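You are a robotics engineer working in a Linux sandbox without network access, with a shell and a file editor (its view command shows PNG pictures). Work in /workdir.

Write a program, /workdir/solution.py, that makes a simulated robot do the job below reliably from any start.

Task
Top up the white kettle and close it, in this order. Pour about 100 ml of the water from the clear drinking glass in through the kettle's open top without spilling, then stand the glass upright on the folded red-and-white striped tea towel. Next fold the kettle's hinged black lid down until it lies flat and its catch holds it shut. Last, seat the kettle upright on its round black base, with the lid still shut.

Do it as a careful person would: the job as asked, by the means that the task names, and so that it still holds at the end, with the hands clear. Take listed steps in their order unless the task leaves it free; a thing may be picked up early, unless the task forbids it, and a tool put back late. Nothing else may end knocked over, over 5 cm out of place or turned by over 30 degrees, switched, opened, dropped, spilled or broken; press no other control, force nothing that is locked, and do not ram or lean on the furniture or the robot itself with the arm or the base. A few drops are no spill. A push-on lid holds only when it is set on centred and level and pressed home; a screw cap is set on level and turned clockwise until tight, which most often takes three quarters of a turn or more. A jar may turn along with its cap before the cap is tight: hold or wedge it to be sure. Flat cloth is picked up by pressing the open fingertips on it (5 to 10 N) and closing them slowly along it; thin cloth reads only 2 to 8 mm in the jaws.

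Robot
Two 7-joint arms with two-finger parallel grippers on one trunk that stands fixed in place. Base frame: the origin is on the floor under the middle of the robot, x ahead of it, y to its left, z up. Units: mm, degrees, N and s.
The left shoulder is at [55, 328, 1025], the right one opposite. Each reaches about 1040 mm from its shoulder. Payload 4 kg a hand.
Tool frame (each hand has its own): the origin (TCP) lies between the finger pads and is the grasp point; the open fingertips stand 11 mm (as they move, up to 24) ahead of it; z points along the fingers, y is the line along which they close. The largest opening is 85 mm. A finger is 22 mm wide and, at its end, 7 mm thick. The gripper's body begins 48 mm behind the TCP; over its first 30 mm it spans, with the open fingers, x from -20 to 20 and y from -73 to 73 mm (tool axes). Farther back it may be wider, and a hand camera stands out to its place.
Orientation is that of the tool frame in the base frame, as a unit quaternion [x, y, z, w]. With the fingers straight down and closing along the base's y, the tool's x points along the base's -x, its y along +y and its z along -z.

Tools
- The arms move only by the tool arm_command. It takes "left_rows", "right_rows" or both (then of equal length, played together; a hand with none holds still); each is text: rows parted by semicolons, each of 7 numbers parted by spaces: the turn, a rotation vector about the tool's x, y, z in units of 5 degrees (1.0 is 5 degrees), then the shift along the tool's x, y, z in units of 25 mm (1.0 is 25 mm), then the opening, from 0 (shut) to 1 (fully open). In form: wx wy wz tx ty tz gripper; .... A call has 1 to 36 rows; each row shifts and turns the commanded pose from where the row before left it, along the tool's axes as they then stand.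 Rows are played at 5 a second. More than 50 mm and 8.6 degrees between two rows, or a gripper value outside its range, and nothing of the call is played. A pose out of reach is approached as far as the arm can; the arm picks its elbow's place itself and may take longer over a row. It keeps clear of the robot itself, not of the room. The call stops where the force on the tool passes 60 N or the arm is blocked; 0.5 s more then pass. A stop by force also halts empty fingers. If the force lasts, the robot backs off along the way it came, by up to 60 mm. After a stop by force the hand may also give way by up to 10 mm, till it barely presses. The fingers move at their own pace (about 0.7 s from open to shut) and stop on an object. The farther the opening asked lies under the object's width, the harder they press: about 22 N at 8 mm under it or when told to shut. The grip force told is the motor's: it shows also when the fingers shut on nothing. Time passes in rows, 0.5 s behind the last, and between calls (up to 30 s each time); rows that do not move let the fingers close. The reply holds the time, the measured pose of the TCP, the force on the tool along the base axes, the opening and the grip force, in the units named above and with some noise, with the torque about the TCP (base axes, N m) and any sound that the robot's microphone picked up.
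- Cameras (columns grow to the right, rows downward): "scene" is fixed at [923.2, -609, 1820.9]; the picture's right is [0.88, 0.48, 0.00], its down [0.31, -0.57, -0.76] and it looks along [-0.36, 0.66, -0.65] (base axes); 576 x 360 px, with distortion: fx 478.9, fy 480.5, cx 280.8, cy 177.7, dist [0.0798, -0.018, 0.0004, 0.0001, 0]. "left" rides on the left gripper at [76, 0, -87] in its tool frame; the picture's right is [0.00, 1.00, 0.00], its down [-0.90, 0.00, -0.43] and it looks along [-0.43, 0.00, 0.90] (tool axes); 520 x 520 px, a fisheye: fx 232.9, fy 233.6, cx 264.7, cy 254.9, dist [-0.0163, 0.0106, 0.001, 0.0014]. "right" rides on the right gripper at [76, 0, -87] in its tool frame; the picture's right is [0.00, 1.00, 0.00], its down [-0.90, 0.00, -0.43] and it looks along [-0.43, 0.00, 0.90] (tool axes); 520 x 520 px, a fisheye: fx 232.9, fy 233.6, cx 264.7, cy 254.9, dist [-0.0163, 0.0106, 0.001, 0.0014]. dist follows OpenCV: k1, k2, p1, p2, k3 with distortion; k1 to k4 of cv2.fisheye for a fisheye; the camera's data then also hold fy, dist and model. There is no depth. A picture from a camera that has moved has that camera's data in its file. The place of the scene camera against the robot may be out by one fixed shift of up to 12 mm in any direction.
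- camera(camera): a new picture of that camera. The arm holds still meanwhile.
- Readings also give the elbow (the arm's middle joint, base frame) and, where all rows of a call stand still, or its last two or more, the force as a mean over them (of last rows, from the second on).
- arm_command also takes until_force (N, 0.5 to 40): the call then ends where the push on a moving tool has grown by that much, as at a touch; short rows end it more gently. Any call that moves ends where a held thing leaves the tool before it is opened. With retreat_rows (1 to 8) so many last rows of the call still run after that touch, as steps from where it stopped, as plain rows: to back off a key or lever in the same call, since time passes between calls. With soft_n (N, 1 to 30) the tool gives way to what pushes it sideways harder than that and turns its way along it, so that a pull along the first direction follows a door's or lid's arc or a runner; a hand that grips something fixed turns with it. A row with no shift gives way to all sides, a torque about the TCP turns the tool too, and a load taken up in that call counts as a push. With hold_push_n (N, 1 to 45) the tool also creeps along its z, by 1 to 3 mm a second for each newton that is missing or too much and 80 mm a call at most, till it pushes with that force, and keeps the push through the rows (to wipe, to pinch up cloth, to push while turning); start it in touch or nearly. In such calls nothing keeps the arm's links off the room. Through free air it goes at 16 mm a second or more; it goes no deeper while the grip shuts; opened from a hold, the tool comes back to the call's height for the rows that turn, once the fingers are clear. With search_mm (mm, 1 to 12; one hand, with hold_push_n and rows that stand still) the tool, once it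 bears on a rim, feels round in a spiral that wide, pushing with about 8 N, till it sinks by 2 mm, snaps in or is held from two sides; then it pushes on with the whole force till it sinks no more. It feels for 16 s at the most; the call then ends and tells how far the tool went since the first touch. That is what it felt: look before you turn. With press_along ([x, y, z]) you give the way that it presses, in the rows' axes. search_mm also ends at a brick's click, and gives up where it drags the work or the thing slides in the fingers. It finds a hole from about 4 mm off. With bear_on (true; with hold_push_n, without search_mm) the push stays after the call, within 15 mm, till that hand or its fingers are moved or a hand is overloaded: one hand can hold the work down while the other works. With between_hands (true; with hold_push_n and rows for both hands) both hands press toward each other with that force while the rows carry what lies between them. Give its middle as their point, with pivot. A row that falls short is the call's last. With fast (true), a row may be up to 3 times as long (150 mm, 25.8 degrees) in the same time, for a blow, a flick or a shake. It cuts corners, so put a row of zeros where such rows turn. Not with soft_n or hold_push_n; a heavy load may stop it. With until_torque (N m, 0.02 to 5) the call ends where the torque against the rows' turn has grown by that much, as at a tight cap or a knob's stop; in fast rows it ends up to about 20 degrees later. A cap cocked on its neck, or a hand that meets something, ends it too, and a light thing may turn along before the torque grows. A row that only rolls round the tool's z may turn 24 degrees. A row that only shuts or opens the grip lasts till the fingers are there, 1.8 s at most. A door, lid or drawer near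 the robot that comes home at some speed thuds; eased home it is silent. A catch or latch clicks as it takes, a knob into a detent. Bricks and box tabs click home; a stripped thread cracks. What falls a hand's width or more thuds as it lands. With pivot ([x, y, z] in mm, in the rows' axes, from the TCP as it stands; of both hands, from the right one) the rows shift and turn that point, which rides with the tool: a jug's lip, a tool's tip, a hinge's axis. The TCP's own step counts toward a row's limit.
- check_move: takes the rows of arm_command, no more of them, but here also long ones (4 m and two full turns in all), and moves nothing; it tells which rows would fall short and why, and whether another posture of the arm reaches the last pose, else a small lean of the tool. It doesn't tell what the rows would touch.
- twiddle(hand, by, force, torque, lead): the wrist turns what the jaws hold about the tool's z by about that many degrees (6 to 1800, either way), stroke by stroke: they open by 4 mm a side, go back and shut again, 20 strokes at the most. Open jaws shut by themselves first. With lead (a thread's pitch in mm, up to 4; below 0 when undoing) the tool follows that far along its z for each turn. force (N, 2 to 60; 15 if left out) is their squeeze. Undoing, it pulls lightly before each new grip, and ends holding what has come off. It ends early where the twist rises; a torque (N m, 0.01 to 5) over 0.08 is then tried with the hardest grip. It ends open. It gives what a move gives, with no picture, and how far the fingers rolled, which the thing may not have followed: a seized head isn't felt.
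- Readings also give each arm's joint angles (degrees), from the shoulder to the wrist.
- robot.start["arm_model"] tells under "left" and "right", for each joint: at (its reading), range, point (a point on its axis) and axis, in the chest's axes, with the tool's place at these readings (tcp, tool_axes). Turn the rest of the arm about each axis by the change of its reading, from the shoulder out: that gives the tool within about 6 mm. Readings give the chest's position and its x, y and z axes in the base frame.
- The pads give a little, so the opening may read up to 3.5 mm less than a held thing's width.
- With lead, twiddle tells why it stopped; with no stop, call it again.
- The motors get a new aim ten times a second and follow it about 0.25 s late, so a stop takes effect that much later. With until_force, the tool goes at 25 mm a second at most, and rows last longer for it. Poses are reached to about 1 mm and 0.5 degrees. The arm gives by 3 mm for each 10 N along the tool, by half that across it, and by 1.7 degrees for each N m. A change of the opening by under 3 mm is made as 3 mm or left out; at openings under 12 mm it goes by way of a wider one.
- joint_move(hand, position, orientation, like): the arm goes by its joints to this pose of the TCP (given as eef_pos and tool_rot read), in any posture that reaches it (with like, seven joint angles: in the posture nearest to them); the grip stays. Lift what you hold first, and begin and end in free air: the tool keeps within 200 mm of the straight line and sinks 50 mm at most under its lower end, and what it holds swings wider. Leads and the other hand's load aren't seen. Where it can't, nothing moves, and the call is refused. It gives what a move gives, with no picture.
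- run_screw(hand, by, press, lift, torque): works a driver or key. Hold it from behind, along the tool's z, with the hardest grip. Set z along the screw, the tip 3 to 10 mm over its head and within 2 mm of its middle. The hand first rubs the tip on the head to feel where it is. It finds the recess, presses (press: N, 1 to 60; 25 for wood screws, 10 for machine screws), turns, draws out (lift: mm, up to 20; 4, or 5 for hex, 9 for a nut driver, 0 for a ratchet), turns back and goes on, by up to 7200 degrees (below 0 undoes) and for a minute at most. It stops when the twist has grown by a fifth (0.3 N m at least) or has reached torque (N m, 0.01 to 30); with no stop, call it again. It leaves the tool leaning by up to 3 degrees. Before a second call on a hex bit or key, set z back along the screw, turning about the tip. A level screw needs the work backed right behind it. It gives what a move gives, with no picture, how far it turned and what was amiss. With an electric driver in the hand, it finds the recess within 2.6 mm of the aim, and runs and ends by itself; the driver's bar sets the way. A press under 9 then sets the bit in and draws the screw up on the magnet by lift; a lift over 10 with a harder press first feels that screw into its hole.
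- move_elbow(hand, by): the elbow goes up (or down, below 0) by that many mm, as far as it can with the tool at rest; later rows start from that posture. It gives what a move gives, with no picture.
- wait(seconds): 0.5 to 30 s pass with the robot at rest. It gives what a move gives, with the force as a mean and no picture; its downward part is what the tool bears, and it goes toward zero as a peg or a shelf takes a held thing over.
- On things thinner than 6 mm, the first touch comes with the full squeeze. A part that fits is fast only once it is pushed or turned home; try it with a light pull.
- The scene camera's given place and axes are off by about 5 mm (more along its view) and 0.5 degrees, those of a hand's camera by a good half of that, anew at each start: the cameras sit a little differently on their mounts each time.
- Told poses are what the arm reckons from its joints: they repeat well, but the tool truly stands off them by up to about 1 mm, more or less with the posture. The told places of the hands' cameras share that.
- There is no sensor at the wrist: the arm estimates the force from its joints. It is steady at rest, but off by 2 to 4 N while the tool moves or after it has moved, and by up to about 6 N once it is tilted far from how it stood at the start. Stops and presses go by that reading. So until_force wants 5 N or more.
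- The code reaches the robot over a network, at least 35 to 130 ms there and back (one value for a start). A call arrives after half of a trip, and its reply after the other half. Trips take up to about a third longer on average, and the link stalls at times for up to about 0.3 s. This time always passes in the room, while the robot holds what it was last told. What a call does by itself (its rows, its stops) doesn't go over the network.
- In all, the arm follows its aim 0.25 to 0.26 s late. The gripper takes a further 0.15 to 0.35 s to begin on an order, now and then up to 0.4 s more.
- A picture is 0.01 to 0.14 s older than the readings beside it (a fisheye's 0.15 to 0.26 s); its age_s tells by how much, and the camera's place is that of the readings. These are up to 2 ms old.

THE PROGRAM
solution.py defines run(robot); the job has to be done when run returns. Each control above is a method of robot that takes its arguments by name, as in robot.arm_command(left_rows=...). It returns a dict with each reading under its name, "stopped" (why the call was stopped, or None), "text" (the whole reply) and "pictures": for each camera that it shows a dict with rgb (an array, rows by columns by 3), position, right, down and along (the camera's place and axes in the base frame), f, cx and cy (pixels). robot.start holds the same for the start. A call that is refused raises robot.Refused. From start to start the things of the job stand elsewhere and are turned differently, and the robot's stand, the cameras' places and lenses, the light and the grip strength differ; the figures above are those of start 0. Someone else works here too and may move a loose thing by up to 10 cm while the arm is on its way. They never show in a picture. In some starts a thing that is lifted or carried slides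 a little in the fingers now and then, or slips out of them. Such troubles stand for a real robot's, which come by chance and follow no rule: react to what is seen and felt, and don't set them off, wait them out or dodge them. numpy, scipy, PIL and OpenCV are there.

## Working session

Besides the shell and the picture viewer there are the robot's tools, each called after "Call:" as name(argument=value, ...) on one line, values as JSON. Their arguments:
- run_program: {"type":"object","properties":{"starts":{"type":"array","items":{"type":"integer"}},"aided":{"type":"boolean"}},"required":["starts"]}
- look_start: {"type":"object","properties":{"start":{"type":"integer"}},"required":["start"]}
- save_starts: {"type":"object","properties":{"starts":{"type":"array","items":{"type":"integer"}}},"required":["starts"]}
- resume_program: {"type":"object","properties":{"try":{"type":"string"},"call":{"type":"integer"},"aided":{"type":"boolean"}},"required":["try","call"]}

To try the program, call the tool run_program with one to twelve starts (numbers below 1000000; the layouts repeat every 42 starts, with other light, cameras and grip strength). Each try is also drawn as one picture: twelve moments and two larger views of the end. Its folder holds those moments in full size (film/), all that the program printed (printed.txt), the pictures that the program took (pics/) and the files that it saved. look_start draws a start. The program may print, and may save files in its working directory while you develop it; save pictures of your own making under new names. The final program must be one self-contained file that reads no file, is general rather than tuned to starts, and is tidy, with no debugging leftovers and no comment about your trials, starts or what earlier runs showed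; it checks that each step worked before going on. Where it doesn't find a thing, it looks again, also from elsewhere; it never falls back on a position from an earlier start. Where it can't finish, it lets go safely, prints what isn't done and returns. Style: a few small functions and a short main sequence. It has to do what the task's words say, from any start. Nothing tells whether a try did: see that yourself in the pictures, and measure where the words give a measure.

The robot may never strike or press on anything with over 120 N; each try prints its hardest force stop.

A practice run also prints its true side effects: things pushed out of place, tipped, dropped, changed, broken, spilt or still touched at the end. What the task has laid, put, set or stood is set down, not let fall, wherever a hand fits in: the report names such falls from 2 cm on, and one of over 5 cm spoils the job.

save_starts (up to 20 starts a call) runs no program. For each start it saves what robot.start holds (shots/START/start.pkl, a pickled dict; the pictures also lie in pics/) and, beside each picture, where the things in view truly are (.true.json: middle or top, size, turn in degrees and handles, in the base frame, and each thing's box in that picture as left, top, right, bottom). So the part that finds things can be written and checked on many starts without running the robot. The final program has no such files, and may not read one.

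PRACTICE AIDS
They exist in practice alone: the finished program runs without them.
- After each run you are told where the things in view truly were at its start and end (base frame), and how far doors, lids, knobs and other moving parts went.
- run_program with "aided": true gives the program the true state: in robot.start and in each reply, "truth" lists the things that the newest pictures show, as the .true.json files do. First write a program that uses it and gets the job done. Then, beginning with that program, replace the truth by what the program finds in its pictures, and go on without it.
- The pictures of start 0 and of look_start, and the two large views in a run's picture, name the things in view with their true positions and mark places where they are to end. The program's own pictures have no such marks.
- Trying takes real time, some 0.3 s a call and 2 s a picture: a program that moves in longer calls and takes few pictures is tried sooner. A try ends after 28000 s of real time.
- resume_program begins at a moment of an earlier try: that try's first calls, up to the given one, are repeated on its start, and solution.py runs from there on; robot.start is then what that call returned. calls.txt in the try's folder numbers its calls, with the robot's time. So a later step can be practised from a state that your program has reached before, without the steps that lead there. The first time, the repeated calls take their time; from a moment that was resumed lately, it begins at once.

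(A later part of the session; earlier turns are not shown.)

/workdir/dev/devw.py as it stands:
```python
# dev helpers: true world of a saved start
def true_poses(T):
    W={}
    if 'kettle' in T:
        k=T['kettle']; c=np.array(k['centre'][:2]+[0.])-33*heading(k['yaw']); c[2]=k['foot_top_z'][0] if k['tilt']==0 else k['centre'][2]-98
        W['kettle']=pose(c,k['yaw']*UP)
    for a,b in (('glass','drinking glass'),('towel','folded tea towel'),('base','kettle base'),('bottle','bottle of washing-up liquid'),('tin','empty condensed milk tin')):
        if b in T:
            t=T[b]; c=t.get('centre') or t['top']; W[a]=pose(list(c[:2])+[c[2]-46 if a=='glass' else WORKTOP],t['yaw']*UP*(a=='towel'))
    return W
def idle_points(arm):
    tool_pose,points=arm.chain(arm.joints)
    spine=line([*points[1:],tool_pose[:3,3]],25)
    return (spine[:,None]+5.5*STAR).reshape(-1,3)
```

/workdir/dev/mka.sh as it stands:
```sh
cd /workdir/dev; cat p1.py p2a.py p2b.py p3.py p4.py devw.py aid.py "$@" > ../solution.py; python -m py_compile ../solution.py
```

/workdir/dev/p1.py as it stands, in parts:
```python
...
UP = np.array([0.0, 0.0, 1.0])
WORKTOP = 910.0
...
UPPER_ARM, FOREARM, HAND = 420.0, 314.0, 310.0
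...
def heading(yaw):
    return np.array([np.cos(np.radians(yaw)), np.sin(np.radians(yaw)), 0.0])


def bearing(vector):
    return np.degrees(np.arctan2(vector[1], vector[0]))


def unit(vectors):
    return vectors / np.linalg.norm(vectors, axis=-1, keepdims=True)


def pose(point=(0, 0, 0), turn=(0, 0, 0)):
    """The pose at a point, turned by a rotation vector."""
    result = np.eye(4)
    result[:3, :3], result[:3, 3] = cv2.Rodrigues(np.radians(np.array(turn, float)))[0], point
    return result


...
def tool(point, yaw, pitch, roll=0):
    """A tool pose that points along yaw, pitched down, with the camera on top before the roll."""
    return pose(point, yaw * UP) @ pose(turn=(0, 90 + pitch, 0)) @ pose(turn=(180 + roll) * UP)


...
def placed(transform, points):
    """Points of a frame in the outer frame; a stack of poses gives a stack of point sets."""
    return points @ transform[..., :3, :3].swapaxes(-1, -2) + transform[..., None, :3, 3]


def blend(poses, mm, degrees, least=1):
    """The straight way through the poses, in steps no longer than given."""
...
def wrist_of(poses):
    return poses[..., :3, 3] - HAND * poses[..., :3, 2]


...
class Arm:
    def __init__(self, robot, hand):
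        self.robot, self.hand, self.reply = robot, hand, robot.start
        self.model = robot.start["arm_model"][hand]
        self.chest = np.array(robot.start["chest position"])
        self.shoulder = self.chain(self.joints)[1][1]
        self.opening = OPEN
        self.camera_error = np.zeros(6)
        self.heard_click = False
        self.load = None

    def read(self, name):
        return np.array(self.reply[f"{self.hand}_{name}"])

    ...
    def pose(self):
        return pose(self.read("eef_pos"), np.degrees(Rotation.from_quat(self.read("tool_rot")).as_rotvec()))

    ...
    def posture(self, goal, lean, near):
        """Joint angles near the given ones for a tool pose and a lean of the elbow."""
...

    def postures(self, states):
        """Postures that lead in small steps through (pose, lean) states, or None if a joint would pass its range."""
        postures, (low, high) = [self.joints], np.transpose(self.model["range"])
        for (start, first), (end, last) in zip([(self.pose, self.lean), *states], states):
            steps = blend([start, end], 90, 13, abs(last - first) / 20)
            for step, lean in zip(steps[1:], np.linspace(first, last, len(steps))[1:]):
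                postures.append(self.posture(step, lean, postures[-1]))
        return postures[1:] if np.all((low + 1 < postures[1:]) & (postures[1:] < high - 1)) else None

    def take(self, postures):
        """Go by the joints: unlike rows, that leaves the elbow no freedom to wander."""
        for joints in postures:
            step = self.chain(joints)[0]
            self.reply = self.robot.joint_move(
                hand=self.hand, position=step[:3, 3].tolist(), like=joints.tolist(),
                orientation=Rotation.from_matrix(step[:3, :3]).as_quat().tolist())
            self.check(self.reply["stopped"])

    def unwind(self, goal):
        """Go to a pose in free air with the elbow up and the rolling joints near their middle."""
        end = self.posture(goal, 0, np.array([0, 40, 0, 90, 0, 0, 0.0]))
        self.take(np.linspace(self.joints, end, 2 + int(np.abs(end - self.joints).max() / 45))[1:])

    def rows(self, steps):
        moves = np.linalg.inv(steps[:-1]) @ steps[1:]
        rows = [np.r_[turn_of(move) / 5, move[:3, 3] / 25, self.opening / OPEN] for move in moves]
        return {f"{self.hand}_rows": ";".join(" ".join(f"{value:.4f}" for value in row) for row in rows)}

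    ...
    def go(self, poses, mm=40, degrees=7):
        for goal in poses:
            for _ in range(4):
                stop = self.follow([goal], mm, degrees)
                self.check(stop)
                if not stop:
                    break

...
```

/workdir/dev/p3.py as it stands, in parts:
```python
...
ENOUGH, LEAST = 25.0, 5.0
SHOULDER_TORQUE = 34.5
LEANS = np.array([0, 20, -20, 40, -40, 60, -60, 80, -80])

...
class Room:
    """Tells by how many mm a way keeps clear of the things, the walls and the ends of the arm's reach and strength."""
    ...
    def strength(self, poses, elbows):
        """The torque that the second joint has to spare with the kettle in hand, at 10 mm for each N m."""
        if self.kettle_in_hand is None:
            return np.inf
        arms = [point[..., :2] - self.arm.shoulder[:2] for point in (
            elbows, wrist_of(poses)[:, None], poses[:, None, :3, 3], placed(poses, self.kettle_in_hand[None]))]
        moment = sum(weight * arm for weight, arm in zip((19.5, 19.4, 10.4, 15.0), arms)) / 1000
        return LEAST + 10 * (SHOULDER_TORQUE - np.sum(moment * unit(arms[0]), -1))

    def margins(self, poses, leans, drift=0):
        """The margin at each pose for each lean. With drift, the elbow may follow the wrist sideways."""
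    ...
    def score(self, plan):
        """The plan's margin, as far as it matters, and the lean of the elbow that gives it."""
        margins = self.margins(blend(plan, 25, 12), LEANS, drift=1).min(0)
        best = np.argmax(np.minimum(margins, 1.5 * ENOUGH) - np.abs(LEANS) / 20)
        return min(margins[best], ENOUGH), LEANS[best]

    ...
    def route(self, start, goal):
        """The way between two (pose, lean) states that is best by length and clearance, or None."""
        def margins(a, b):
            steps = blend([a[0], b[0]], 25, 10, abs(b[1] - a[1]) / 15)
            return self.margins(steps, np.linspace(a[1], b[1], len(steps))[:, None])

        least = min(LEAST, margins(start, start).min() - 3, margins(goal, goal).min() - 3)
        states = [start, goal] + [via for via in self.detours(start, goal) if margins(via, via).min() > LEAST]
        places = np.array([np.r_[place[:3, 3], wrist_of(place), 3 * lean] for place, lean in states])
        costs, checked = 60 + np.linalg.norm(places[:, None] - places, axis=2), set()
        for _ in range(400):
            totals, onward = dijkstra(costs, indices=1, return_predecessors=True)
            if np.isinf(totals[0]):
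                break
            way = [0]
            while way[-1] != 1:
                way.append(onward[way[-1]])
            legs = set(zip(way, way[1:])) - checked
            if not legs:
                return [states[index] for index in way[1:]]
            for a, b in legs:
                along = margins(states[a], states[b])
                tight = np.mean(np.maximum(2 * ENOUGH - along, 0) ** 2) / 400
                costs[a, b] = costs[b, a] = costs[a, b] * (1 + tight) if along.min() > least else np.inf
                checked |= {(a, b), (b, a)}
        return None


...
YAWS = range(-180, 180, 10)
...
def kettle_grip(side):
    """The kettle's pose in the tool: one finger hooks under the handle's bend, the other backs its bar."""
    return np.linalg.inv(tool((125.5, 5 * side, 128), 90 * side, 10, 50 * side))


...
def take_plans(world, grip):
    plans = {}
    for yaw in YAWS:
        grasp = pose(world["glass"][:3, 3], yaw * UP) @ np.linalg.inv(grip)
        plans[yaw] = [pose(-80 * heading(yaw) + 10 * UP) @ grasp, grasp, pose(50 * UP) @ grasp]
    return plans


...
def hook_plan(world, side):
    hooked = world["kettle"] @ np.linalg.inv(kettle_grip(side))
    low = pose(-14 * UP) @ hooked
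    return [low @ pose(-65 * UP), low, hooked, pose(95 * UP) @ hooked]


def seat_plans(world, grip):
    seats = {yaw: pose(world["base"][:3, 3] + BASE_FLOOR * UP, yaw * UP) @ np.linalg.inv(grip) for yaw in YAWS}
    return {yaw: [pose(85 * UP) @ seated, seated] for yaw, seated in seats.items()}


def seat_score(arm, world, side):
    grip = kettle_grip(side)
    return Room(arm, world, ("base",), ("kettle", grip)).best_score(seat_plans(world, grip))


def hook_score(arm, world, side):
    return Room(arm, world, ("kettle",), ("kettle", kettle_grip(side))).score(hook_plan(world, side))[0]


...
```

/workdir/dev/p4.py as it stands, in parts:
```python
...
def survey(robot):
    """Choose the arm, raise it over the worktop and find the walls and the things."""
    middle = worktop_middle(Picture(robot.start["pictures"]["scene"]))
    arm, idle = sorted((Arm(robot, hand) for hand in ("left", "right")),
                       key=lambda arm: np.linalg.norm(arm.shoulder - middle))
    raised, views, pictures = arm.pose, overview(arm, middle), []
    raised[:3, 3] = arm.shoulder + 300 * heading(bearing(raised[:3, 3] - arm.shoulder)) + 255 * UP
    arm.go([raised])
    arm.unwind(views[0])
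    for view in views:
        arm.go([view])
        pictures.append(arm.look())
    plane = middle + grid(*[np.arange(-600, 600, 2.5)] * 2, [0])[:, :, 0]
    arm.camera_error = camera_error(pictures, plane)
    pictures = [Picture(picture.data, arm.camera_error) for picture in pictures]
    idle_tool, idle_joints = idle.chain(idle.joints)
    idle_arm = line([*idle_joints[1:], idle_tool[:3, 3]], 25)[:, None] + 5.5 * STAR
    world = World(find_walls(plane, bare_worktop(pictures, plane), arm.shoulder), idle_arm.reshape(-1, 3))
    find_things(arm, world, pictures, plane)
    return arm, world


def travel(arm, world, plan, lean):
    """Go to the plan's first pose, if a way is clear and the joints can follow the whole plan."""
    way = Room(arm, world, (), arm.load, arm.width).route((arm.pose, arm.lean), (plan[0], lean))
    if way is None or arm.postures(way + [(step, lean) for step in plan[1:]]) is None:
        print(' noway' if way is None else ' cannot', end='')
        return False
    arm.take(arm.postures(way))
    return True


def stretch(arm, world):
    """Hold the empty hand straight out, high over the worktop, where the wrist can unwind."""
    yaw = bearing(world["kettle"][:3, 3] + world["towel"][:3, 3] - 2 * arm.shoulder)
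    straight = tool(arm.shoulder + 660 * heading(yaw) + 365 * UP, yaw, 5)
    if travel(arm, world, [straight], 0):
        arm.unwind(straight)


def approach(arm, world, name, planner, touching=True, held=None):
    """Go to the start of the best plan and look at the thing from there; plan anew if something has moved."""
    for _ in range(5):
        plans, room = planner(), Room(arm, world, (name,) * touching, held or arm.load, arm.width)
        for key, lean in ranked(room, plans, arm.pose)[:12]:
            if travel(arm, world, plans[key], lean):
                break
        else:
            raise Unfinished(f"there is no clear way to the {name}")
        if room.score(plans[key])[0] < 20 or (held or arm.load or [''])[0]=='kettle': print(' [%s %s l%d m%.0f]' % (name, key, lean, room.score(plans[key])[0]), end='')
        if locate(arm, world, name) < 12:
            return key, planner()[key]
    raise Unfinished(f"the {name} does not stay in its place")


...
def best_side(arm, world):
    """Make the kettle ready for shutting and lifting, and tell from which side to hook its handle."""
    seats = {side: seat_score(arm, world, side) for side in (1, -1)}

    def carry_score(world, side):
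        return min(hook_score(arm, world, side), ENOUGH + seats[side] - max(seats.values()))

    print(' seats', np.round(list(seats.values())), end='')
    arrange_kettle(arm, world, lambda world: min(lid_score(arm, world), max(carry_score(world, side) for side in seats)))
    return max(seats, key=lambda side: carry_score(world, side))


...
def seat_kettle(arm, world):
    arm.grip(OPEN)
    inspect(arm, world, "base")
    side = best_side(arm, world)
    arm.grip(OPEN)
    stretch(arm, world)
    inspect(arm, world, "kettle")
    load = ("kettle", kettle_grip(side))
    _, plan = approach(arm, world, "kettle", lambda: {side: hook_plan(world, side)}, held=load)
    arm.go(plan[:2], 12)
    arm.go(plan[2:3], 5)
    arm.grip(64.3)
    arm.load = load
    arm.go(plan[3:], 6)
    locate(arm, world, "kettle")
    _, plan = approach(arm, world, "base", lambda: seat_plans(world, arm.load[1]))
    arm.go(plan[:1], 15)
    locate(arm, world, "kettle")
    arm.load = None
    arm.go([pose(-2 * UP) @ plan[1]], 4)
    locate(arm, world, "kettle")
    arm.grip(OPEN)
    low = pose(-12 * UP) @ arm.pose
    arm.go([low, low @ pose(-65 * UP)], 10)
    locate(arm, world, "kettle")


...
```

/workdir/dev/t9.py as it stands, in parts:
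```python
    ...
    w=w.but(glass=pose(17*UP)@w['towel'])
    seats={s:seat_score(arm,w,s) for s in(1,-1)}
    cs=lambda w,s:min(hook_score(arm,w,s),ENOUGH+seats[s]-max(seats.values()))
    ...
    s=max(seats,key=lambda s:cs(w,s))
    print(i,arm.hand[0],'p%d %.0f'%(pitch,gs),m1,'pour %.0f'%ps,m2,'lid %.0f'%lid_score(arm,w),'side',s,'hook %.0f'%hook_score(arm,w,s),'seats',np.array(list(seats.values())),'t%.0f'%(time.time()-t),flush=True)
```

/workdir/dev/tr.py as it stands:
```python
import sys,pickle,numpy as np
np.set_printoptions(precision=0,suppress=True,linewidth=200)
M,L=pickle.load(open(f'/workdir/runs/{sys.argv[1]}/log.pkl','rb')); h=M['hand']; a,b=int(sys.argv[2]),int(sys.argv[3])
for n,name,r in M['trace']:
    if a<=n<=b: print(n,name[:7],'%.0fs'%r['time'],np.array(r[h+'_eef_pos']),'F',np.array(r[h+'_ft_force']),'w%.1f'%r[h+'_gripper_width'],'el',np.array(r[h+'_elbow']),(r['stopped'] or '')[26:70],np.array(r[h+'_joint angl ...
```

```bash
cd /workdir/dev; python - <<'E'
import re
s=open('p1.py').read()
old=s[s.index('    def postures(self, states):'):s.index('    def take(self, postures):')]
new='''    def postures(self, joints, states):
        """Postures that lead from the joint angles through (pose, lean) states, or None if a joint would pass its range."""
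        postures, (low, high) = [joints], np.transpose(self.model["range"]) + np.outer([1, -1], [8, 1, 8, 1, 8, 1, 8])
        for (start, first), (end, last) in zip(states, states[1:]):
            steps = blend([start, end], 90, 13, abs(last - first) / 20)
            for step, lean in zip(steps[1:], np.linspace(first, last, len(steps))[1:]):
                postures.append(self.posture(step, lean, postures[-1]))
                if np.any((postures[-1] < np.minimum(low, joints)) | (postures[-1] > np.maximum(high, joints))):
                    return None
        return postures[1:]

'''
s=s.replace(old,new)
old=s[s.index('    def unwind(self, goal):'):s.index('    def rows(self, steps):')]
new='''    def unwound(self, goal, roll=0):
        """The posture for a pose with the elbow up, the forearm rolled as given and the other joints near their middle."""
        return self.posture(goal, 0, np.array([0, 40, 0, 90, roll, 0, -roll], float))

    def unwind(self, end):
        self.take(np.linspace(self.joints, end, 2 + int(np.abs(end - self.joints).max() / 45))[1:])

'''
s=s.replace(old,new)
s=s.replace("        self.load = None\n\n    def read","        self.load = None\n        self.strength = 34.5\n\n    def read")
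open('p1.py','w').write(s)

s=open('p3.py').read()
s=s.replace("SHOULDER_TORQUE = 34.5\n","")
s=s.replace('''        """The torque that the second joint has to spare with the kettle in hand, at 10 mm for each N m."""
        if self.kettle_in_hand is None:
            return np.inf
        arms = [point[..., :2] - self.arm.shoulder[:2] for point in (
            elbows, wrist_of(poses)[:, None], poses[:, None, :3, 3], placed(poses, self.kettle_in_hand[None]))]
        moment = sum(weight * arm for weight, arm in zip((19.5, 19.4, 10.4, 15.0), arms)) / 1000
        return LEAST + 10 * (SHOULDER_TORQUE - np.sum(moment * unit(arms[0]), -1))
''','''        """The torque that the second joint has to spare where it bears the kettle, at 10 mm for each N m."""
        if self.kettle_in_hand is None:
            return np.inf
        foot = placed(poses, self.kettle_in_hand[None])
        arms = [(point - self.arm.shoulder)[..., :2] for point in (elbows, wrist_of(poses)[:, None], poses[:, None, :3, 3], foot)]
        moment = sum(weight * arm for weight, arm in zip((19.5, 19.4, 10.4, 15.0), arms)) / 1000
        spare = self.arm.strength - np.sum(moment * unit(arms[0]), -1)
        return np.where(foot[..., 2] > WORKTOP + 10, LEAST + 10 * spare, np.inf)
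''')
s=s.replace('''    return [low @ pose(-65 * UP), low, hooked, pose(95 * UP) @ hooked]
''','''    return [low @ pose(-65 * UP), low, hooked]


def lift_plans(arm, hooked):
    """Lift the kettle, after drawing it nearer if it stands too far off for the arm's strength."""
    plans, inward = {}, bearing(arm.shoulder - hooked[:3, 3])
    for pull, swerve in [(0, 0), *itertools.product((50, 100, 150, 200), (0, 35, -35))]:
        drawn = pose(pull * heading(inward + swerve) + 8 * UP) @ hooked
        plans[pull, swerve] = [hooked, drawn, pose(87 * UP) @ drawn]
    return plans
''')
s=s.replace("@ np.linalg.inv(grip) for yaw in YAWS}\n    return {yaw: [pose(85","@ np.linalg.inv(grip)\n             for yaw in range(-180, 180, 5)}\n    return {yaw: [pose(85")
s=s.replace('''Room(arm, world, ("kettle",), ("kettle", kettle_grip(side))).score(hook_plan''','''Room(arm, world, ("kettle",)).score(hook_plan''')
open('p3.py','w').write(s)

s=open('p4.py').read()
old=s[s.index('def travel('):s.index('def approach(')]
new='''def travel(arm, world, plan, lean):
    """Go to the plan's first pose, if a way is clear and the joints can follow the whole plan.

    Where they would wind up too far, the way leads through a pose in which the wrist is straight and can unwind.
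    """
    room, start = Room(arm, world, (), arm.load, arm.width), (arm.pose, arm.lean)
    steps = [(step, lean) for step in plan]
    way = room.route(start, steps[0])
    if way and arm.postures(arm.joints, way + steps[1:]):
        arm.take(arm.postures(arm.joints, way))
        return True
    level = arm.pose if arm.load else tool((0, 0, 0), 0, 5)
    level = pose(turn=(bearing(plan[0][:3, 3] - arm.shoulder) - bearing(level[:3, 2])) * UP) @ level
    level[:3, 3] = arm.shoulder + UPPER_ARM * unit(UP + 0.1 * heading(bearing(level[:3, 2]))) + (FOREARM + HAND) * level[:3, 2]
    there, onward = room.route(start, (level, 0)), room.route((level, 0), steps[0])
    for joints in (arm.unwound(level, roll) for roll in (0, 90, -90)):
        if there and onward and arm.postures(arm.joints, there) and arm.postures(joints, onward + steps[1:]):
            print(' unwind', end='')
            arm.take(arm.postures(arm.joints, there))
            arm.unwind(joints)
            arm.take(arm.postures(joints, onward))
            return True
    print(' noway' if way is None else ' cannot', end='')
    return False


'''
s=s.replace(old,new)
s=s.replace("    stretch(arm, world)\n","")
s=s.replace("arm.unwind(views[0])","arm.unwind(arm.unwound(views[0]))")
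s=s.replace("def approach(arm, world, name, planner, touching=True, held=None):","def approach(arm, world, name, planner, touching=True):").replace("held or arm.load, arm.width","arm.load, arm.width").replace("(held or arm.load or","(arm.load or")
s=s.replace('''    seats = {side: seat_score(arm, world, side) for side in (1, -1)}
''','''    while arm.strength < 40 and max(seat_score(arm, world, side) for side in (1, -1)) < 2 * LEAST:
        arm.strength += 0.3
    seats = {side: seat_score(arm, world, side) for side in (1, -1)}
''').replace("print(' seats', np.round(list(seats.values())), end='')","print(' seats', np.round(list(seats.values())), '%.1f' % arm.strength, end='')")
s=s.replace('''    load = ("kettle", kettle_grip(side))
    _, plan = approach(arm, world, "kettle", lambda: {side: hook_plan(world, side)}, held=load)
''','''    _, plan = approach(arm, world, "kettle", lambda: {side: hook_plan(world, side)})
''').replace('''    arm.load = load
    arm.go(plan[3:], 6)
''','''    arm.load = ("kettle", kettle_grip(side))
    room, plans = Room(arm, world, (), arm.load, arm.width), lift_plans(arm, plan[2])
    key = max(plans, key=lambda key: min(room.margins(blend(plans[key], 25, 12), arm.lean[None]).min(), 20) - key[0] / 50)
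    print(' lift', key, end='')
    arm.go(plans[key][1:], 6)
''')
open('p4.py','w').write(s)
s=open('p3.py').read()
s=s.replace("return [states[index] for index in way[1:]]","return [states[index] for index in way]")
open('p3.py','w').write(s)
s=open('t9.py').read()
s=s.replace("    seats={s:seat","    while arm.strength < 40 and max(seat_score(arm, w, side) for side in (1, -1)) < 2 * LEAST: arm.strength += 0.3\n    seats={s:seat")
s=s.replace("    print(i,arm.hand[0]","    hp=hook_plan(w,s); ln=Room(arm,w,('kettle',)).score(hp)[1]; room,plans=Room(arm,w,(),('kettle',kettle_grip(s)),64),lift_plans(arm,hp[2]); sc={k:room.margins(blend(plans[k],25,12),ln[None]).min() for k in plans}; k=max(sc,key=lambda k:min(sc[k],20)-k[0]/50)\n    print(i,arm.hand[0]").replace("'t%.0f'","'%.1f'%arm.strength,'lift',k,'%.0f'%sc[k],'t%.0f'")
open('t9.py','w').write(s)
E
(python t9.py $(seq 0 20) > o1.txt & python t9.py $(seq 21 41) > o2.txt; wait); cat o1.txt o2.txt
```

```text
0 l p15 25 [0. 0.] pour 25 [60. 90.] lid 25 side -1 hook 25 seats [-7. 12.] 35.7 lift (0, 0) 15 t3
1 l p15 25 [0. 0.] pour 14 [0. 0.] lid 25 side -1 hook 25 seats [-8. 10.] 35.1 lift (150, 0) 15 t12
2 l p30 25 [ 0. 75.] pour 25 [ 0. -0.] lid 25 side 1 hook 25 seats [25. 25.] 34.5 lift (0, 0) 15 t3
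3 l p15 25 [0. 0.] pour 25 [0. 0.] lid 25 side 1 hook 25 seats [25. 25.] 34.5 lift (100, 0) 13 t1
4 l p15 25 [0. 0.] pour 25 [0. 0.] lid 25 side 1 hook 25 seats [25. 25.] 34.5 lift (150, 35) 10 t1
5 l p15 25 [ 0. -0.] pour 25 [ 0. -0.] lid 25 side 1 hook 25 seats [ 0. 20.] 34.5 lift (200, 0) 15 t4
6 l p15 25 [0. 0.] pour 25 [  0. -60.] lid 25 side 1 hook 25 seats [ 11. -23.] 35.7 lift (100, 35) 15 t2
7 l p15 25 [0. 0.] pour 25 [0. 0.] lid 25 side 1 hook 25 seats [13. 25.] 34.5 lift (100, 0) 15 t4
8 l p15 25 [0. 0.] pour 25 [60. 45.] lid 25 side -1 hook 10 seats [-3. 13.] 39.6 lift (0, 0) 15 t5
9 l p15 25 [ 0. 45.] pour 25 [  0. -90.] lid 25 side -1 hook 25 seats [15. 25.] 34.5 lift (0, 0) 15 t2
10 r p15 25 [0. 0.] pour 25 [0. 0.] lid 25 side 1 hook 25 seats [25. 25.] 34.5 lift (0, 0) 15 t1
11 l p15 25 [0. 0.] pour 23 [0. 0.] lid 25 side -1 hook 5 seats [25. 25.] 34.5 lift (100, 35) 15 t5
12 l p15 25 [0. 0.] pour 25 [0. 0.] lid 25 side -1 hook 25 seats [17. 25.] 34.5 lift (50, 0) 15 t1
13 l p15 25 [ 0. -0.] pour 25 [ 0. -0.] lid 25 side 1 hook 25 seats [25. 25.] 34.5 lift (200, 0) 15 t1
14 l p15 25 [  0. -15.] pour 24 [ 0. -0.] lid 25 side -1 hook 25 seats [-6. 13.] 35.4 lift (0, 0) 15 t2
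15 l p15 25 [0. 0.] pour 25 [0. 0.] lid 25 side 1 hook 25 seats [25. 25.] 34.5 lift (0, 0) 15 t1
16 l p15 25 [0. 0.] pour 25 [0. 0.] lid 25 side 1 hook 25 seats [25. 25.] 34.5 lift (100, 0) 15 t1
17 r p15 25 [ 0. -0.] pour 25 [ 0. -0.] lid 25 side -1 hook 25 seats [25. 25.] 34.5 lift (0, 0) 15 t1
18 l p15 25 [ 0. -0.] pour 25 [ 0. -0.] lid 25 side 1 hook 25 seats [ 4. 23.] 34.5 lift (50, 0) 15 t5
19 l p15 25 [180.  75.] pour 25 [ 0. -0.] lid 25 side 1 hook 25 seats [25. 25.] 34.5 lift (0, 0) 15 t13
20 l p15 25 [0. 0.] pour 25 [0. 0.] lid 25 side 1 hook 25 seats [25. 25.] 34.5 lift (50, 0) 15 t1
21 l p15 25 [120. -60.] pour 25 [0. 0.] lid 25 side -1 hook 25 seats [-7. 11.] 36.0 lift (0, 0) 15 t10
22 l p15 25 [0. 0.] pour 25 [0. 0.] lid 25 side -1 hook 25 seats [25. 25.] 34.5 lift (0, 0) 15 t1
23 l p15 25 [ 0. 30.] pour 25 [0. 0.] lid 25 side 1 hook 25 seats [24. 22.] 34.5 lift (0, 0) 15 t1
24 l p15 25 [0. 0.] pour 25 [0. 0.] lid 25 side 1 hook 25 seats [-7. 12.] 34.5 lift (150, 0) 15 t5
25 l p15 25 [ 0. -0.] pour 25 [ 0. -0.] lid 25 side -1 hook 25 seats [-8. 10.] 35.1 lift (50, 0) 15 t1
26 r p15 25 [0. 0.] pour 25 [0. 0.] lid 25 side 1 hook 25 seats [25. 25.] 34.5 lift (0, 0) 15 t1
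27 l p15 25 [180. -90.] pour 25 [ 0. 45.] lid 25 side -1 hook 25 seats [-8. 10.] 35.1 lift (0, 0) 15 t14
28 l p15 25 [ 0. -0.] pour 25 [ 0. -0.] lid 25 side 1 hook 25 seats [25. 25.] 34.5 lift (150, 35) 14 t1
29 l p15 25 [0. 0.] pour 25 [0. 0.] lid 25 side 1 hook 25 seats [14. 25.] 34.5 lift (100, 0) 15 t3
30 l p15 25 [ 60. -75.] pour 24 [ 0. -0.] lid 25 side -1 hook 25 seats [25. 25.] 34.5 lift (0, 0) 15 t8
31 l p15 25 [0. 0.] pour 25 [0. 0.] lid 25 side -1 hook 25 seats [11.  5.] 35.1 lift (100, 0) 15 t1
32 l p15 25 [ 0. -0.] pour 25 [ 0. -0.] lid 25 side 1 hook 25 seats [20. 25.] 34.5 lift (100, 0) 15 t1
33 l p15 25 [0. 0.] pour 25 [0. 0.] lid 25 side 1 hook 25 seats [12. 25.] 34.5 lift (150, 0) 15 t5
34 l p15 25 [ 60. -15.] pour 12 [0. 0.] lid 25 side -1 hook 25 seats [-8. 11.] 35.1 lift (50, 0) 15 t15
35 l p15 25 [ 0. -0.] pour 25 [ 0. -0.] lid 25 side 1 hook 25 seats [-6. 13.] 35.4 lift (100, 0) 15 t5
36 r p15 25 [0. 0.] pour 25 [0. 0.] lid 25 side 1 hook 25 seats [25. 25.] 34.5 lift (0, 0) 15 t1
37 l p15 25 [120.  30.] pour 25 [ 0. -0.] lid 25 side 1 hook 25 seats [19. 25.] 34.5 lift (0, 0) 15 t6
38 l p15 25 [ 0. -0.] pour 25 [  0. -75.] lid 25 side 1 hook 25 seats [25. 25.] 34.5 lift (150, 35) 7 t2
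39 l p15 25 [0. 0.] pour 25 [ 0. 60.] lid 25 side -1 hook 25 seats [ 4. 18.] 34.5 lift (0, 0) 15 t1
40 l p15 25 [ 0. -0.] pour 25 [ 0. -0.] lid 25 side 1 hook 25 seats [25. 22.] 34.5 lift (150, 0) 15 t1
41 l p15 25 [0. 0.] pour 25 [0. 0.] lid 25 side 1 hook 25 seats [-6. 13.] 35.4 lift (50, 0) 15 t4
```

```bash
cd /workdir; sh dev/mka.sh
```

```text
(no output)
```

Call:
run_program(starts=[12,15,0,3,21,8], aided=true)

```text
start 12: the program ran to its end; ended at 76 s after 45 calls; force stops 0; side effects: cream glass is still touched; something was spilt; picture: runs/022_start12/film.png
truly, at the start (base frame, mm): drinking glass middle [574.0, 56.0, 956.0], turned 51.0 degrees; kettle middle [821.0, 60.0, 1008.0], turned 92.0 degrees; folded tea towel middle [557.0, 337.0, 918.0], turned -164.0 degrees; kettle lid middle [819.0, 82.0, 1166.0], turned to 81.8 degrees (shut 0.0, open 82.0); kettle base top [910.0, 306.0, 927.0], turned -82.0 degrees
truly, at the end (base frame, mm): drinking glass middle [621.0, 7.0, 1280.0], turned 2.0 degrees; kettle middle [821.0, 60.0, 1008.0], turned 92.0 degrees; folded tea towel middle [557.0, 337.0, 918.0], turned -164.0 degrees; kettle lid middle [819.0, 82.0, 1166.0], turned to 81.8 degrees (shut 0.0, open 82.0); kettle base top [910.0, 306.0, 927.0], turned -82.0 degrees; washing-up liquid cap middle [1008.0, -69.0, 1091.0], turned -90.0 degrees
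truly, parts that move: kettle lid turns from 0 (shut) to 82 (open) degrees: 81.8 at the start, 81.8 to 81.8 on the way, 81.8 at the end; top kitchen unit drawer slides from 0 (shut) to 475 (open) mm: 0 at the start, 0 to 0 on the way, 0 at the end; kettle switch turns from 0 (shut) to 14 (open) degrees: 0 at the start, 0 to 0 on the way, 0 at the end; second kitchen unit drawer slides from 0 (shut) to 475 (open) mm: 0 at the start, 0 to 0 on the way, 0 at the end
walls 2 unwind FAILED Refused('it found no way there; nothing moved') ['pour', 'approach', 'travel'] END [ -87.8 -279. ] z -17.0 tilt 0

start 15: the program ran to its end; ended at 226 s after 157 calls; force stops 0; side effects: kettle is still touched; picture: runs/022_start15/film.png
truly, at the start (base frame, mm): drinking glass middle [432.0, 472.0, 956.0], turned -49.0 degrees; kettle middle [620.0, 570.0, 1008.0], turned -45.0 degrees; folded tea towel middle [300.0, 601.0, 918.0], turned 142.0 degrees; kettle lid middle [636.0, 555.0, 1166.0], turned to 81.8 degrees (shut 0.0, open 82.0); kettle base top [392.0, 832.0, 927.0], turned 132.0 degrees; kettle switch middle [569.0, 484.0, 932.0], turned to 0.0 degrees (shut 0.0, open 14.0); top kitchen unit drawer middle [408.0, 618.0, 787.0], slid to 0.0 (shut 0.0, open 475.0)
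truly, at the end (base frame, mm): drinking glass middle [300.0, 602.0, 973.0], turned -19.0 degrees; kettle middle [406.0, 794.0, 1027.0], turned -64.0 degrees; folded tea towel middle [300.0, 601.0, 918.0], turned 142.0 degrees; kettle lid middle [390.0, 820.0, 1127.0], turned to -0.0 degrees (shut 0.0, open 82.0); kettle base cord middle [573.0, 772.0, 971.0]; kettle base middle [392.0, 831.0, 921.0], turned -138.0 degrees; top kitchen unit drawer middle [408.0, 618.0, 787.0], slid to 0.0 (shut 0.0, open 475.0); kettle base plug middle [705.0, 833.0, 1080.0], turned -45.0 degrees; empty condensed milk tin middle [742.0, 714.0, 951.0], turned -135.0 degrees; washing-up liquid cap middle [797.0, 629.0, 1091.0], turned -45.0 degrees; bottle of washing-up liquid middle [797.0, 629.0, 1002.0], turned -45.0 degrees; second kitchen unit drawer middle [408.0, 618.0, 642.0], slid to 0.0 (shut 0.0, open 475.0)
truly, parts that move: kettle lid turns from 0 (shut) to 82 (open) degrees: 81.8 at the start, -0 to 81.8 on the way, -0 at the end; kettle switch turns from 0 (shut) to 14 (open) degrees: 0 at the start, 0 to 0 on the way, 0 at the end; top kitchen unit drawer slides from 0 (shut) to 475 (open) mm: 0 at the start, 0 to 0 on the way, 0 at the end; tap spout turns from 0 (shut) to 60 (open) degrees: 0 at the start, 0 to 0 on the way, 0 at the end; second kitchen unit drawer slides from 0 (shut) to 475 (open) mm: 0 at the start, 0 to 0 on the way, 0 at the end
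walls 2 unwind seats [25. 25.] 34.5 [96 click] seats [25. 25.] 34.5 lift (0, 0) [base -45 l0 m25] END [-0.5 -7.3] z 2.0 tilt 2

start 0: the program ran to its end; ended at 103 s after 66 calls; force stops 0; side effects: spilled 5 ml or g; cream glass is still touched; something was spilt; picture: runs/022_start0/film.png
truly, at the start (base frame, mm): drinking glass middle [615.0, -91.0, 956.0], turned 109.0 degrees; kettle middle [823.0, 133.0, 1008.0], turned -12.0 degrees; folded tea towel middle [562.0, 224.0, 918.0], turned 54.0 degrees; kettle lid middle [844.0, 129.0, 1166.0], turned to 81.8 degrees (shut 0.0, open 82.0); kettle base top [959.0, 317.0, 927.0], turned -64.0 degrees
truly, at the end (base frame, mm): drinking glass middle [677.0, 133.0, 1282.0], turned 63.0 degrees; kettle middle [823.0, 133.0, 1008.0], turned -12.0 degrees; folded tea towel middle [562.0, 224.0, 918.0], turned 54.0 degrees; kettle lid middle [844.0, 129.0, 1166.0], turned to 81.8 degrees (shut 0.0, open 82.0); kettle base top [959.0, 317.0, 927.0], turned -64.0 degrees; kettle switch middle [827.0, 33.0, 932.0], turned to 0.0 degrees (shut 0.0, open 14.0); washing-up liquid cap middle [1008.0, -69.0, 1091.0], turned -90.0 degrees
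truly, parts that move: kettle lid turns from 0 (shut) to 82 (open) degrees: 81.8 at the start, 81.8 to 81.8 on the way, 81.8 at the end; kettle switch turns from 0 (shut) to 14 (open) degrees: 0 at the start, 0 to 0 on the way, 0 at the end; top kitchen unit drawer slides from 0 (shut) to 475 (open) mm: 0 at the start, 0 to 0 on the way, 0 at the end; second kitchen unit drawer slides from 0 (shut) to 475 (open) mm: 0 at the start, 0 to 0 on the way, 0 at the end
walls 2 unwind FAILED Refused('it found no way there; nothing moved') ['stand_glass', 'approach', 'travel'] END [-168.3 -177.1] z -17.0 tilt 0

start 3: the program ran to its end; ended at 79 s after 47 calls; force stops 0; side effects: cream glass is still touched; picture: runs/022_start3/film.png
truly, at the start (base frame, mm): drinking glass middle [616.0, -38.0, 956.0], turned 75.0 degrees; kettle middle [870.0, 63.0, 1008.0], turned -98.0 degrees; folded tea towel middle [626.0, 202.0, 918.0], turned 30.0 degrees; kettle lid middle [868.0, 41.0, 1166.0], turned to 81.8 degrees (shut 0.0, open 82.0); kettle base top [897.0, 303.0, 927.0], turned 85.0 degrees
truly, at the end (base frame, mm): drinking glass middle [695.0, 203.0, 1282.0], turned 45.0 degrees; kettle middle [870.0, 63.0, 1008.0], turned -98.0 degrees; folded tea towel middle [626.0, 202.0, 918.0], turned 30.0 degrees; kettle lid middle [868.0, 41.0, 1166.0], turned to 81.8 degrees (shut 0.0, open 82.0); kettle base top [897.0, 303.0, 927.0], turned 85.0 degrees; kettle switch middle [771.0, 52.0, 932.0], turned to 0.0 degrees (shut 0.0, open 14.0); kettle base cord middle [960.0, 153.0, 975.0]; kettle base middle [897.0, 303.0, 921.0], turned 175.0 degrees; kettle base plug middle [1088.0, 140.0, 1080.0], turned -90.0 degrees
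truly, parts that move: kettle lid turns from 0 (shut) to 82 (open) degrees: 81.8 at the start, 81.8 to 81.8 on the way, 81.8 at the end; kettle switch turns from 0 (shut) to 14 (open) degrees: 0 at the start, 0 to 0 on the way, 0 at the end; top kitchen unit drawer slides from 0 (shut) to 475 (open) mm: 0 at the start, 0 to 0 on the way, 0 at the end; second kitchen unit drawer slides from 0 (shut) to 475 (open) mm: 0 at the start, 0 to 0 on the way, 0 at the end
walls 2 unwind FAILED Refused('it found no way there; nothing moved') ['pour', 'approach', 'travel'] END [ -22.4 -207.3] z -17.0 tilt 0

start 21: the program ran to its end; ended at 301 s after 196 calls; force stops 0; side effects: kettle is still touched; picture: runs/022_start21/film.png
truly, at the start (base frame, mm): drinking glass middle [684.0, -66.0, 956.0], turned -125.0 degrees; kettle middle [804.0, 105.0, 1008.0], turned 177.0 degrees; folded tea towel middle [694.0, 406.0, 918.0], turned -80.0 degrees; kettle lid middle [782.0, 106.0, 1166.0], turned to 81.8 degrees (shut 0.0, open 82.0); kettle base top [963.0, 348.0, 927.0], turned 179.0 degrees
truly, at the end (base frame, mm): drinking glass middle [689.0, 405.0, 973.0], turned -48.0 degrees; kettle middle [928.0, 367.0, 1026.0], turned 151.0 degrees; folded tea towel middle [694.0, 406.0, 918.0], turned -80.0 degrees; kettle lid middle [953.0, 350.0, 1126.0], turned to -0.0 degrees (shut 0.0, open 82.0); kettle switch middle [953.0, 465.0, 953.0], turned to 0.0 degrees (shut 0.0, open 14.0); kettle base middle [963.0, 348.0, 921.0], turned -91.0 degrees; top kitchen unit drawer middle [775.0, 249.0, 787.0], slid to 0.0 (shut 0.0, open 475.0); kettle base cord middle [1100.0, 218.0, 943.0]; kettle base plug middle [1138.0, 190.0, 1080.0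], turned -90.0 degrees; empty condensed milk tin middle [1080.0, 80.0, 951.0], turned -180.0 degrees; second kitchen unit drawer middle [775.0, 249.0, 642.0], slid to 0.0 (shut 0.0, open 475.0)
truly, parts that move: kettle lid turns from 0 (shut) to 82 (open) degrees: 81.8 at the start, -0 to 81.9 on the way, -0 at the end; kettle switch turns from 0 (shut) to 14 (open) degrees: 0 at the start, 0 to 0 on the way, 0 at the end; top kitchen unit drawer slides from 0 (shut) to 475 (open) mm: 0 at the start, 0 to 0 on the way, 0 at the end; second kitchen unit drawer slides from 0 (shut) to 475 (open) mm: 0 at the start, 0 to 0 on the way, 0 at the end
walls 2 arrange [120.  60.] MOVED kettle [-59.3  16.8] MOVED kettle [-54.2  16.8] unwind SLID 40 seats [-7. 11.] 36.0 [131 click] seats [-7. 11.] 36.0 lift (0, 0) unwind [base 130 l80 m11] END [-6.1  3. ] z 1.0 tilt 1

start 8: the program ran to its end; ended at 101 s after 66 calls; force stops 0; side effects: spilled 7 ml or g; cream glass is still touched; something was spilt; picture: runs/022_start8/film.png
truly, at the start (base frame, mm): drinking glass middle [676.0, 146.0, 956.0], turned -49.0 degrees; kettle middle [893.0, 94.0, 1008.0], turned 7.0 degrees; folded tea towel middle [625.0, 324.0, 918.0], turned 100.0 degrees; kettle lid middle [915.0, 97.0, 1166.0], turned to 81.8 degrees (shut 0.0, open 82.0); kettle base top [1003.0, 325.0, 927.0], turned -87.0 degrees
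truly, at the end (base frame, mm): drinking glass middle [703.0, 266.0, 1280.0], turned -84.0 degrees; kettle middle [893.0, 94.0, 1008.0], turned 7.0 degrees; folded tea towel middle [625.0, 324.0, 918.0], turned 100.0 degrees; kettle lid middle [915.0, 97.0, 1166.0], turned to 81.8 degrees (shut 0.0, open 82.0); kettle base top [1003.0, 325.0, 927.0], turned -87.0 degrees
truly, parts that move: kettle lid turns from 0 (shut) to 82 (open) degrees: 81.8 at the start, 81.8 to 81.8 on the way, 81.8 at the end; top kitchen unit drawer slides from 0 (shut) to 475 (open) mm: 0 at the start, 0 to 0 on the way, 0 at the end; kettle switch turns from 0 (shut) to 14 (open) degrees: 0 at the start, 0 to 0 on the way, 0 at the end; second kitchen unit drawer slides from 0 (shut) to 475 (open) mm: 0 at the start, 0 to 0 on the way, 0 at the end
walls 2 unwind FAILED Refused('it found no way there; nothing moved') ['stand_glass', 'approach', 'travel'] END [-142.8 -235. ] z -17.0 tilt 0
```

```bash
cd /workdir/dev; python tr.py 022_start12 15 60 j; tail -n 4 ../runs/022_start12/calls.txt | cut -c1-400; python tr.py 022_start0 25 70 j;  python tr.py 022_start3 28 70 j
```

```text
16 arm_com 29s [ 574.  222. 1310.] F [ 1. -1.  0.] w85.2 el [ 116.  316. 1442.]  [ 20.   8.   9.  60.  -1.  78. -41.]
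17 joint_m 30s [ 560.  175. 1253.] F [ 2. -1.  0.] w85.2 el [ 111.  309. 1442.]  [ 28.   8.   6.  70.  10.  72. -50.]
18 joint_m 32s [ 546.  128. 1195.] F [ 1. -2.  1.] w85.2 el [ 121.  288. 1439.]  [ 39.  10.   8.  76.  17.  68. -59.]
19 joint_m 33s [ 532.   82. 1138.] F [ 2. -2.  0.] w85.2 el [ 140.  256. 1431.]  [ 46.  15.   6.  80.  24.  67. -68.]
20 joint_m 34s [ 518.   35. 1080.] F [-0.  1. -1.] w85.2 el [ 164.  208. 1414.]  [ 52.  22.   6.  80.  27.  68. -75.]
21 wait 35s [ 518.   36. 1080.] F [-0.  1. -1.] w85.2 el [ 164.  208. 1414.]  [ 52.  22.   6.  80.  27.  68. -75.]
24 joint_m 37s [ 512.   33. 1072.] F [ 1. -2. -1.] w85.2 el [ 147.  201. 1416.]  [ 58.  22.   5.  89.  43.  63. -92.]
25 joint_m 39s [ 505.   31. 1062.] F [ 3. -1. -1.] w85.2 el [ 139.  181. 1410.]  [  64.   24.    5.   97.   58.   64. -110.]
26 joint_m 41s [ 499.   28. 1053.] F [ 0. -2. -1.] w85.2 el [ 136.  148. 1396.]  [  69.   28.    4.  103.   71.   68. -126.]
27 joint_m 42s [ 493.   26. 1044.] F [ 0. -3. -0.] w85.2 el [ 141.  104. 1370.]  [  71.   35.    3.  107.   80.   76. -141.]
28 joint_m 44s [493.  27. 964.] F [-0. -3. -0.] w85.2 el [ 158.   52. 1325.]  [  72.   44.    3.  109.   83.   74. -153.]
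29 wait 45s [493.  27. 964.] F [-0. -3. -0.] w85.2 el [ 158.   52. 1325.]  [  72.   44.    3.  109.   83.   74. -152.]
32 arm_com 46s [493.  27. 964.] F [-0. -2.  0.] w85.2 el [ 158.   52. 1325.]  [  72.   44.    3.  109.   83.   74. -152.]
33 arm_com 48s [569.  53. 954.] F [-0. -2. -2.] w85.2 el [ 201.   60. 1316.]  [  64.   46.    7.  108.   92.   67. -153.]
34 arm_com 50s [568.  53. 954.] F [-1. -2. -2.] w74.0 el [ 201.   61. 1316.]  [  63.   46.    7.  108.   92.   67. -153.]
35 arm_com 52s [ 569.   54. 1003.] F [-1. -3. -5.] w74.0 el [ 187.   92. 1348.]  [  63.   40.    6.  107.   89.   67. -146.]
36 wait 53s [ 569.   54. 1003.] F [-1. -3. -5.] w74.0 el [ 187.   92. 1348.]  [  63.   40.    6.  107.   89.   67. -146.]
38 joint_m 56s [ 581.   44. 1072.] F [ 1. -4. -4.] w74.0 el [ 164.  164. 1397.]  [  60.   28.    6.  113.  101.   58. -140.]
39 joint_m 57s [ 592.   33. 1140.] F [-0. -3. -5.] w74.0 el [ 136.  236. 1428.]  [  54.   17.    6.  114.  110.   44. -133.]
40 joint_m 59s [ 605.   22. 1210.] F [ 0. -6. -5.] w74.0 el [ 107.  289. 1441.]  [  46.    8.    7.  110.  116.   24. -126.]
41 joint_m 61s [ 616.   11. 1280.] F [ 1. -3. -3.] w74.0 el [  94.  312. 1444.]  [  36.    5.    6.  100.  120.   -0. -121.]
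42 joint_m 64s [ 615.   10. 1279.] F [ 1. -4. -3.] w74.0 el [  93.  311. 1444.]  [  38.    5.    8.  100.  120.   -0. -121.]
43 joint_m 69s [ 615.   10. 1278.] F [ 1. -3. -4.] w74.0 el [  94.  311. 1444.]  [  38.    5.    8.  100.  120.    0. -121.]
44 joint_m 76s [ 616.   11. 1278.] F [ 1. -4. -3.] w74.0 el [  94.  311. 1444.]  [  37.    5.    8.  100.  120.   -0. -120.]
41 61.1 s joint_move
42 64.1 s joint_move
43 69.0 s joint_move
44 75.8 s joint_move
25 joint_m 39s [ 553. -114. 1052.] F [0. 0. 1.] w85.2 el [ 200.   82. 1335.]  [ 62.  42.   5.  57.  38.  75. -87.]
26 joint_m 41s [ 546. -116. 1022.] F [ 1. -1.  1.] w85.2 el [ 182.   61. 1325.]  [  67.   44.    5.   67.   53.   71. -103.]
27 joint_m 42s [ 540. -119.  994.] F [ 2. -1.  2.] w85.2 el [ 175.   32. 1298.]  [  70.   49.    4.   73.   66.   73. -118.]
28 joint_m 44s [ 534. -121.  964.] F [ 1. -1.  1.] w85.2 el [ 170.   -4. 1255.]  [  73.   57.    4.   75.   76.   78. -130.]
29 wait 45s [ 534. -121.  964.] F [ 1. -1.  1.] w85.2 el [ 170.   -4. 1255.]  [  73.   57.    4.   75.   76.   78. -130.]
32 arm_com 46s [ 534. -121.  964.] F [ 2. -2.  2.] w85.2 el [ 170.   -4. 1256.]  [  73.   57.    4.   76.   76.   78. -131.]
33 arm_com 48s [610. -92. 954.] F [-1. -1.  2.] w85.2 el [ 211.    5. 1245.]  [  66.   58.    6.   74.   79.   71. -130.]
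34 arm_com 50s [610. -93. 954.] F [-1. -1.  1.] w74.8 el [ 211.    5. 1246.]  [  66.   58.    6.   74.   79.   71. -130.]
35 arm_com 52s [ 608.  -93. 1004.] F [ 1. -1. -4.] w74.8 el [ 203.   22. 1274.]  [  66.   54.    6.   74.   78.   72. -125.]
36 wait 54s [ 608.  -93. 1004.] F [ 1. -1. -4.] w74.8 el [ 203.   22. 1274.]  [  66.   54.    6.   74.   78.   72. -125.]
38 joint_m 56s [ 622.  -32. 1051.] F [ 1. -1. -4.] w74.8 el [ 199.   69. 1324.]  [  63.   44.    8.   84.   81.   68. -125.]
39 joint_m 57s [ 636.   28. 1098.] F [ 0. -2. -4.] w74.8 el [ 198.  125. 1365.]  [  57.   36.    6.   90.   85.   65. -124.]
40 joint_m 58s [ 650.   90. 1146.] F [-0. -2. -3.] w74.8 el [ 187.  180. 1397.]  [  51.   28.    5.   95.   87.   61. -120.]
41 joint_m 59s [ 664.  150. 1192.] F [ 1. -1. -3.] w74.8 el [ 171.  230. 1418.]  [  44.   21.    4.   97.   88.   56. -113.]
42 wait 60s [ 664.  150. 1193.] F [ 2. -1. -2.] w74.8 el [ 171.  229. 1418.]  [  44.   21.    4.   97.   88.   56. -113.]
45 arm_com 62s [ 767.  188. 1184.] F [ 1.  0. -3.] w74.8 el [ 232.  220. 1393.]  [  34.   29.    7.   85.   89.   44. -109.]
46 arm_com 64s [ 760.  205. 1185.] F [ 1. -1. -3.] w74.8 el [ 241.  204. 1383.]  [ 36.  32.   8.  83.  87.  53. -80.]
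47 wait 66s [ 760.  205. 1185.] F [ 0. -1. -4.] w74.8 el [ 241.  204. 1383.]  [ 36.  32.   8.  83.  87.  53. -80.]
49 arm_com 73s [ 760.  206. 1196.] F [-1. -2. -2.] w74.8 el [ 257.  173. 1362.]  [ 40.  37.  11.  79.  90.  62. -47.]
50 wait 75s [ 760.  206. 1197.] F [-1. -2. -2.] w74.8 el [ 257.  173. 1362.]  [ 40.  37.  11.  79.  90.  62. -47.]
51 wait 76s [ 760.  206. 1197.] F [-1. -2. -2.] w74.8 el [ 257.  173. 1362.]  [ 40.  37.  11.  79.  90.  62. -47.]
53 arm_com 79s [ 761.  205. 1186.] F [-1. -0. -1.] w74.8 el [ 241.  203. 1383.]  [ 36.  32.   8.  82.  87.  53. -79.]
54 wait 80s [ 761.  206. 1186.] F [-0. -0. -1.] w74.8 el [ 242.  203. 1382.]  [ 36.  32.   8.  82.  87.  53. -79.]
56 arm_com 82s [ 767.  188. 1183.] F [-0. -1. -2.] w74.8 el [ 232.  217. 1392.]  [  35.   29.    8.   85.   89.   45. -110.]
57 wait 84s [ 767.  188. 1183.] F [-0. -1. -2.] w74.8 el [ 232.  217. 1392.]  [  35.   29.    8.   85.   89.   45. -110.]
59 arm_com 85s [ 663.  150. 1193.] F [ 2. -1. -1.] w74.5 el [ 170.  230. 1419.]  [  44.   21.    4.   97.   88.   56. -114.]
60 joint_m 88s [ 665.  146. 1222.] F [-1. -1. -2.] w73.5 el [ 137.  274. 1435.]  [  39.   13.    4.  102.   95.   41. -112.]
61 joint_m 89s [ 668.  140. 1252.] F [ 1.  0. -3.] w73.5 el [ 110.  304. 1442.]  [  33.    8.    6.  103.  101.   22. -109.]
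62 joint_m 91s [ 670.  135. 1282.] F [ 0. -1. -3.] w73.5 el [  96.  318. 1444.]  [ 26.   5.   9. 100.  94.  -0. -95.]
63 joint_m 94s [ 670.  135. 1282.] F [ 1. -2. -2.] w73.5 el [  97.  318. 1444.]  [ 26.   5.   9. 100.  94.  -0. -95.]
64 joint_m 98s [ 670.  135. 1282.] F [ 1. -1. -3.] w73.5 el [  96.  319. 1444.]  [ 26.   5.   9. 100.  94.  -0. -95.]
65 joint_m 103s [ 671.  135. 1282.] F [-0. -3. -3.] w73.5 el [  97.  318. 1444.]  [ 26.   5.   8. 100.  94.  -0. -95.]
28 joint_m 44s [ 535.  -67. 1044.] F [ 2. -0.  0.] w85.3 el [ 162.   53. 1325.]  [  71.   44.    4.   85.   77.   78. -128.]
29 joint_m 46s [535. -67. 964.] F [2. 0. 1.] w85.3 el [ 176.   18. 1282.]  [  71.   52.    3.   87.   79.   76. -138.]
30 wait 47s [536. -67. 964.] F [3. 0. 1.] w85.3 el [ 176.   18. 1283.]  [  71.   52.    3.   87.   79.   76. -138.]
33 arm_com 48s [536. -67. 963.] F [ 2. -0.  1.] w85.3 el [ 176.   18. 1282.]  [  71.   52.    3.   87.   79.   76. -138.]
34 arm_com 50s [610. -40. 954.] F [ 1. -1.  0.] w85.3 el [ 215.   28. 1273.]  [  64.   54.    6.   86.   84.   68. -138.]
35 arm_com 52s [609. -40. 955.] F [2. 0. 4.] w73.1 el [ 215.   29. 1275.]  [  64.   53.    6.   86.   84.   68. -138.]
36 arm_com 55s [ 611.  -40. 1004.] F [ 4. -1. -2.] w73.1 el [ 207.   48. 1300.]  [  64.   49.    6.   85.   83.   70. -131.]
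37 wait 56s [ 611.  -40. 1003.] F [ 3. -1. -2.] w73.1 el [ 207.   48. 1300.]  [  64.   49.    6.   85.   83.   70. -131.]
39 joint_m 58s [ 626.    9. 1059.] F [ 2.  0. -2.] w73.1 el [ 199.  114. 1358.]  [  58.   38.    6.   97.   92.   62. -132.]
40 joint_m 60s [ 641.   58. 1115.] F [ 2. -0. -3.] w73.1 el [ 179.  186. 1402.]  [  52.   26.    7.  105.  101.   52. -131.]
41 joint_m 61s [ 657.  107. 1170.] F [ 5. -1. -2.] w73.1 el [ 148.  252. 1429.]  [  44.   16.    8.  108.  109.   38. -127.]
42 joint_m 63s [ 672.  156. 1226.] F [ 2. -0. -4.] w73.1 el [ 115.  299. 1441.]  [  35.    8.   11.  107.  116.   20. -123.]
43 joint_m 65s [ 688.  204. 1282.] F [ 2. -0. -5.] w73.1 el [  97.  325. 1444.]  [  16.    5.    5.  100.  117.    0. -118.]
44 joint_m 68s [ 687.  204. 1281.] F [ 1.  0. -5.] w73.1 el [  97.  325. 1444.]  [  15.    5.    4.  100.  118.    1. -118.]
45 joint_m 72s [ 687.  203. 1281.] F [ 1.  0. -4.] w73.1 el [  97.  326. 1444.]  [  14.    5.    2.  100.  118.    0. -118.]
46 joint_m 79s [ 688.  204. 1282.] F [ 1.  1. -5.] w73.1 el [  98.  327. 1444.]  [  13.    5.    1.  100.  118.   -0. -118.]
```

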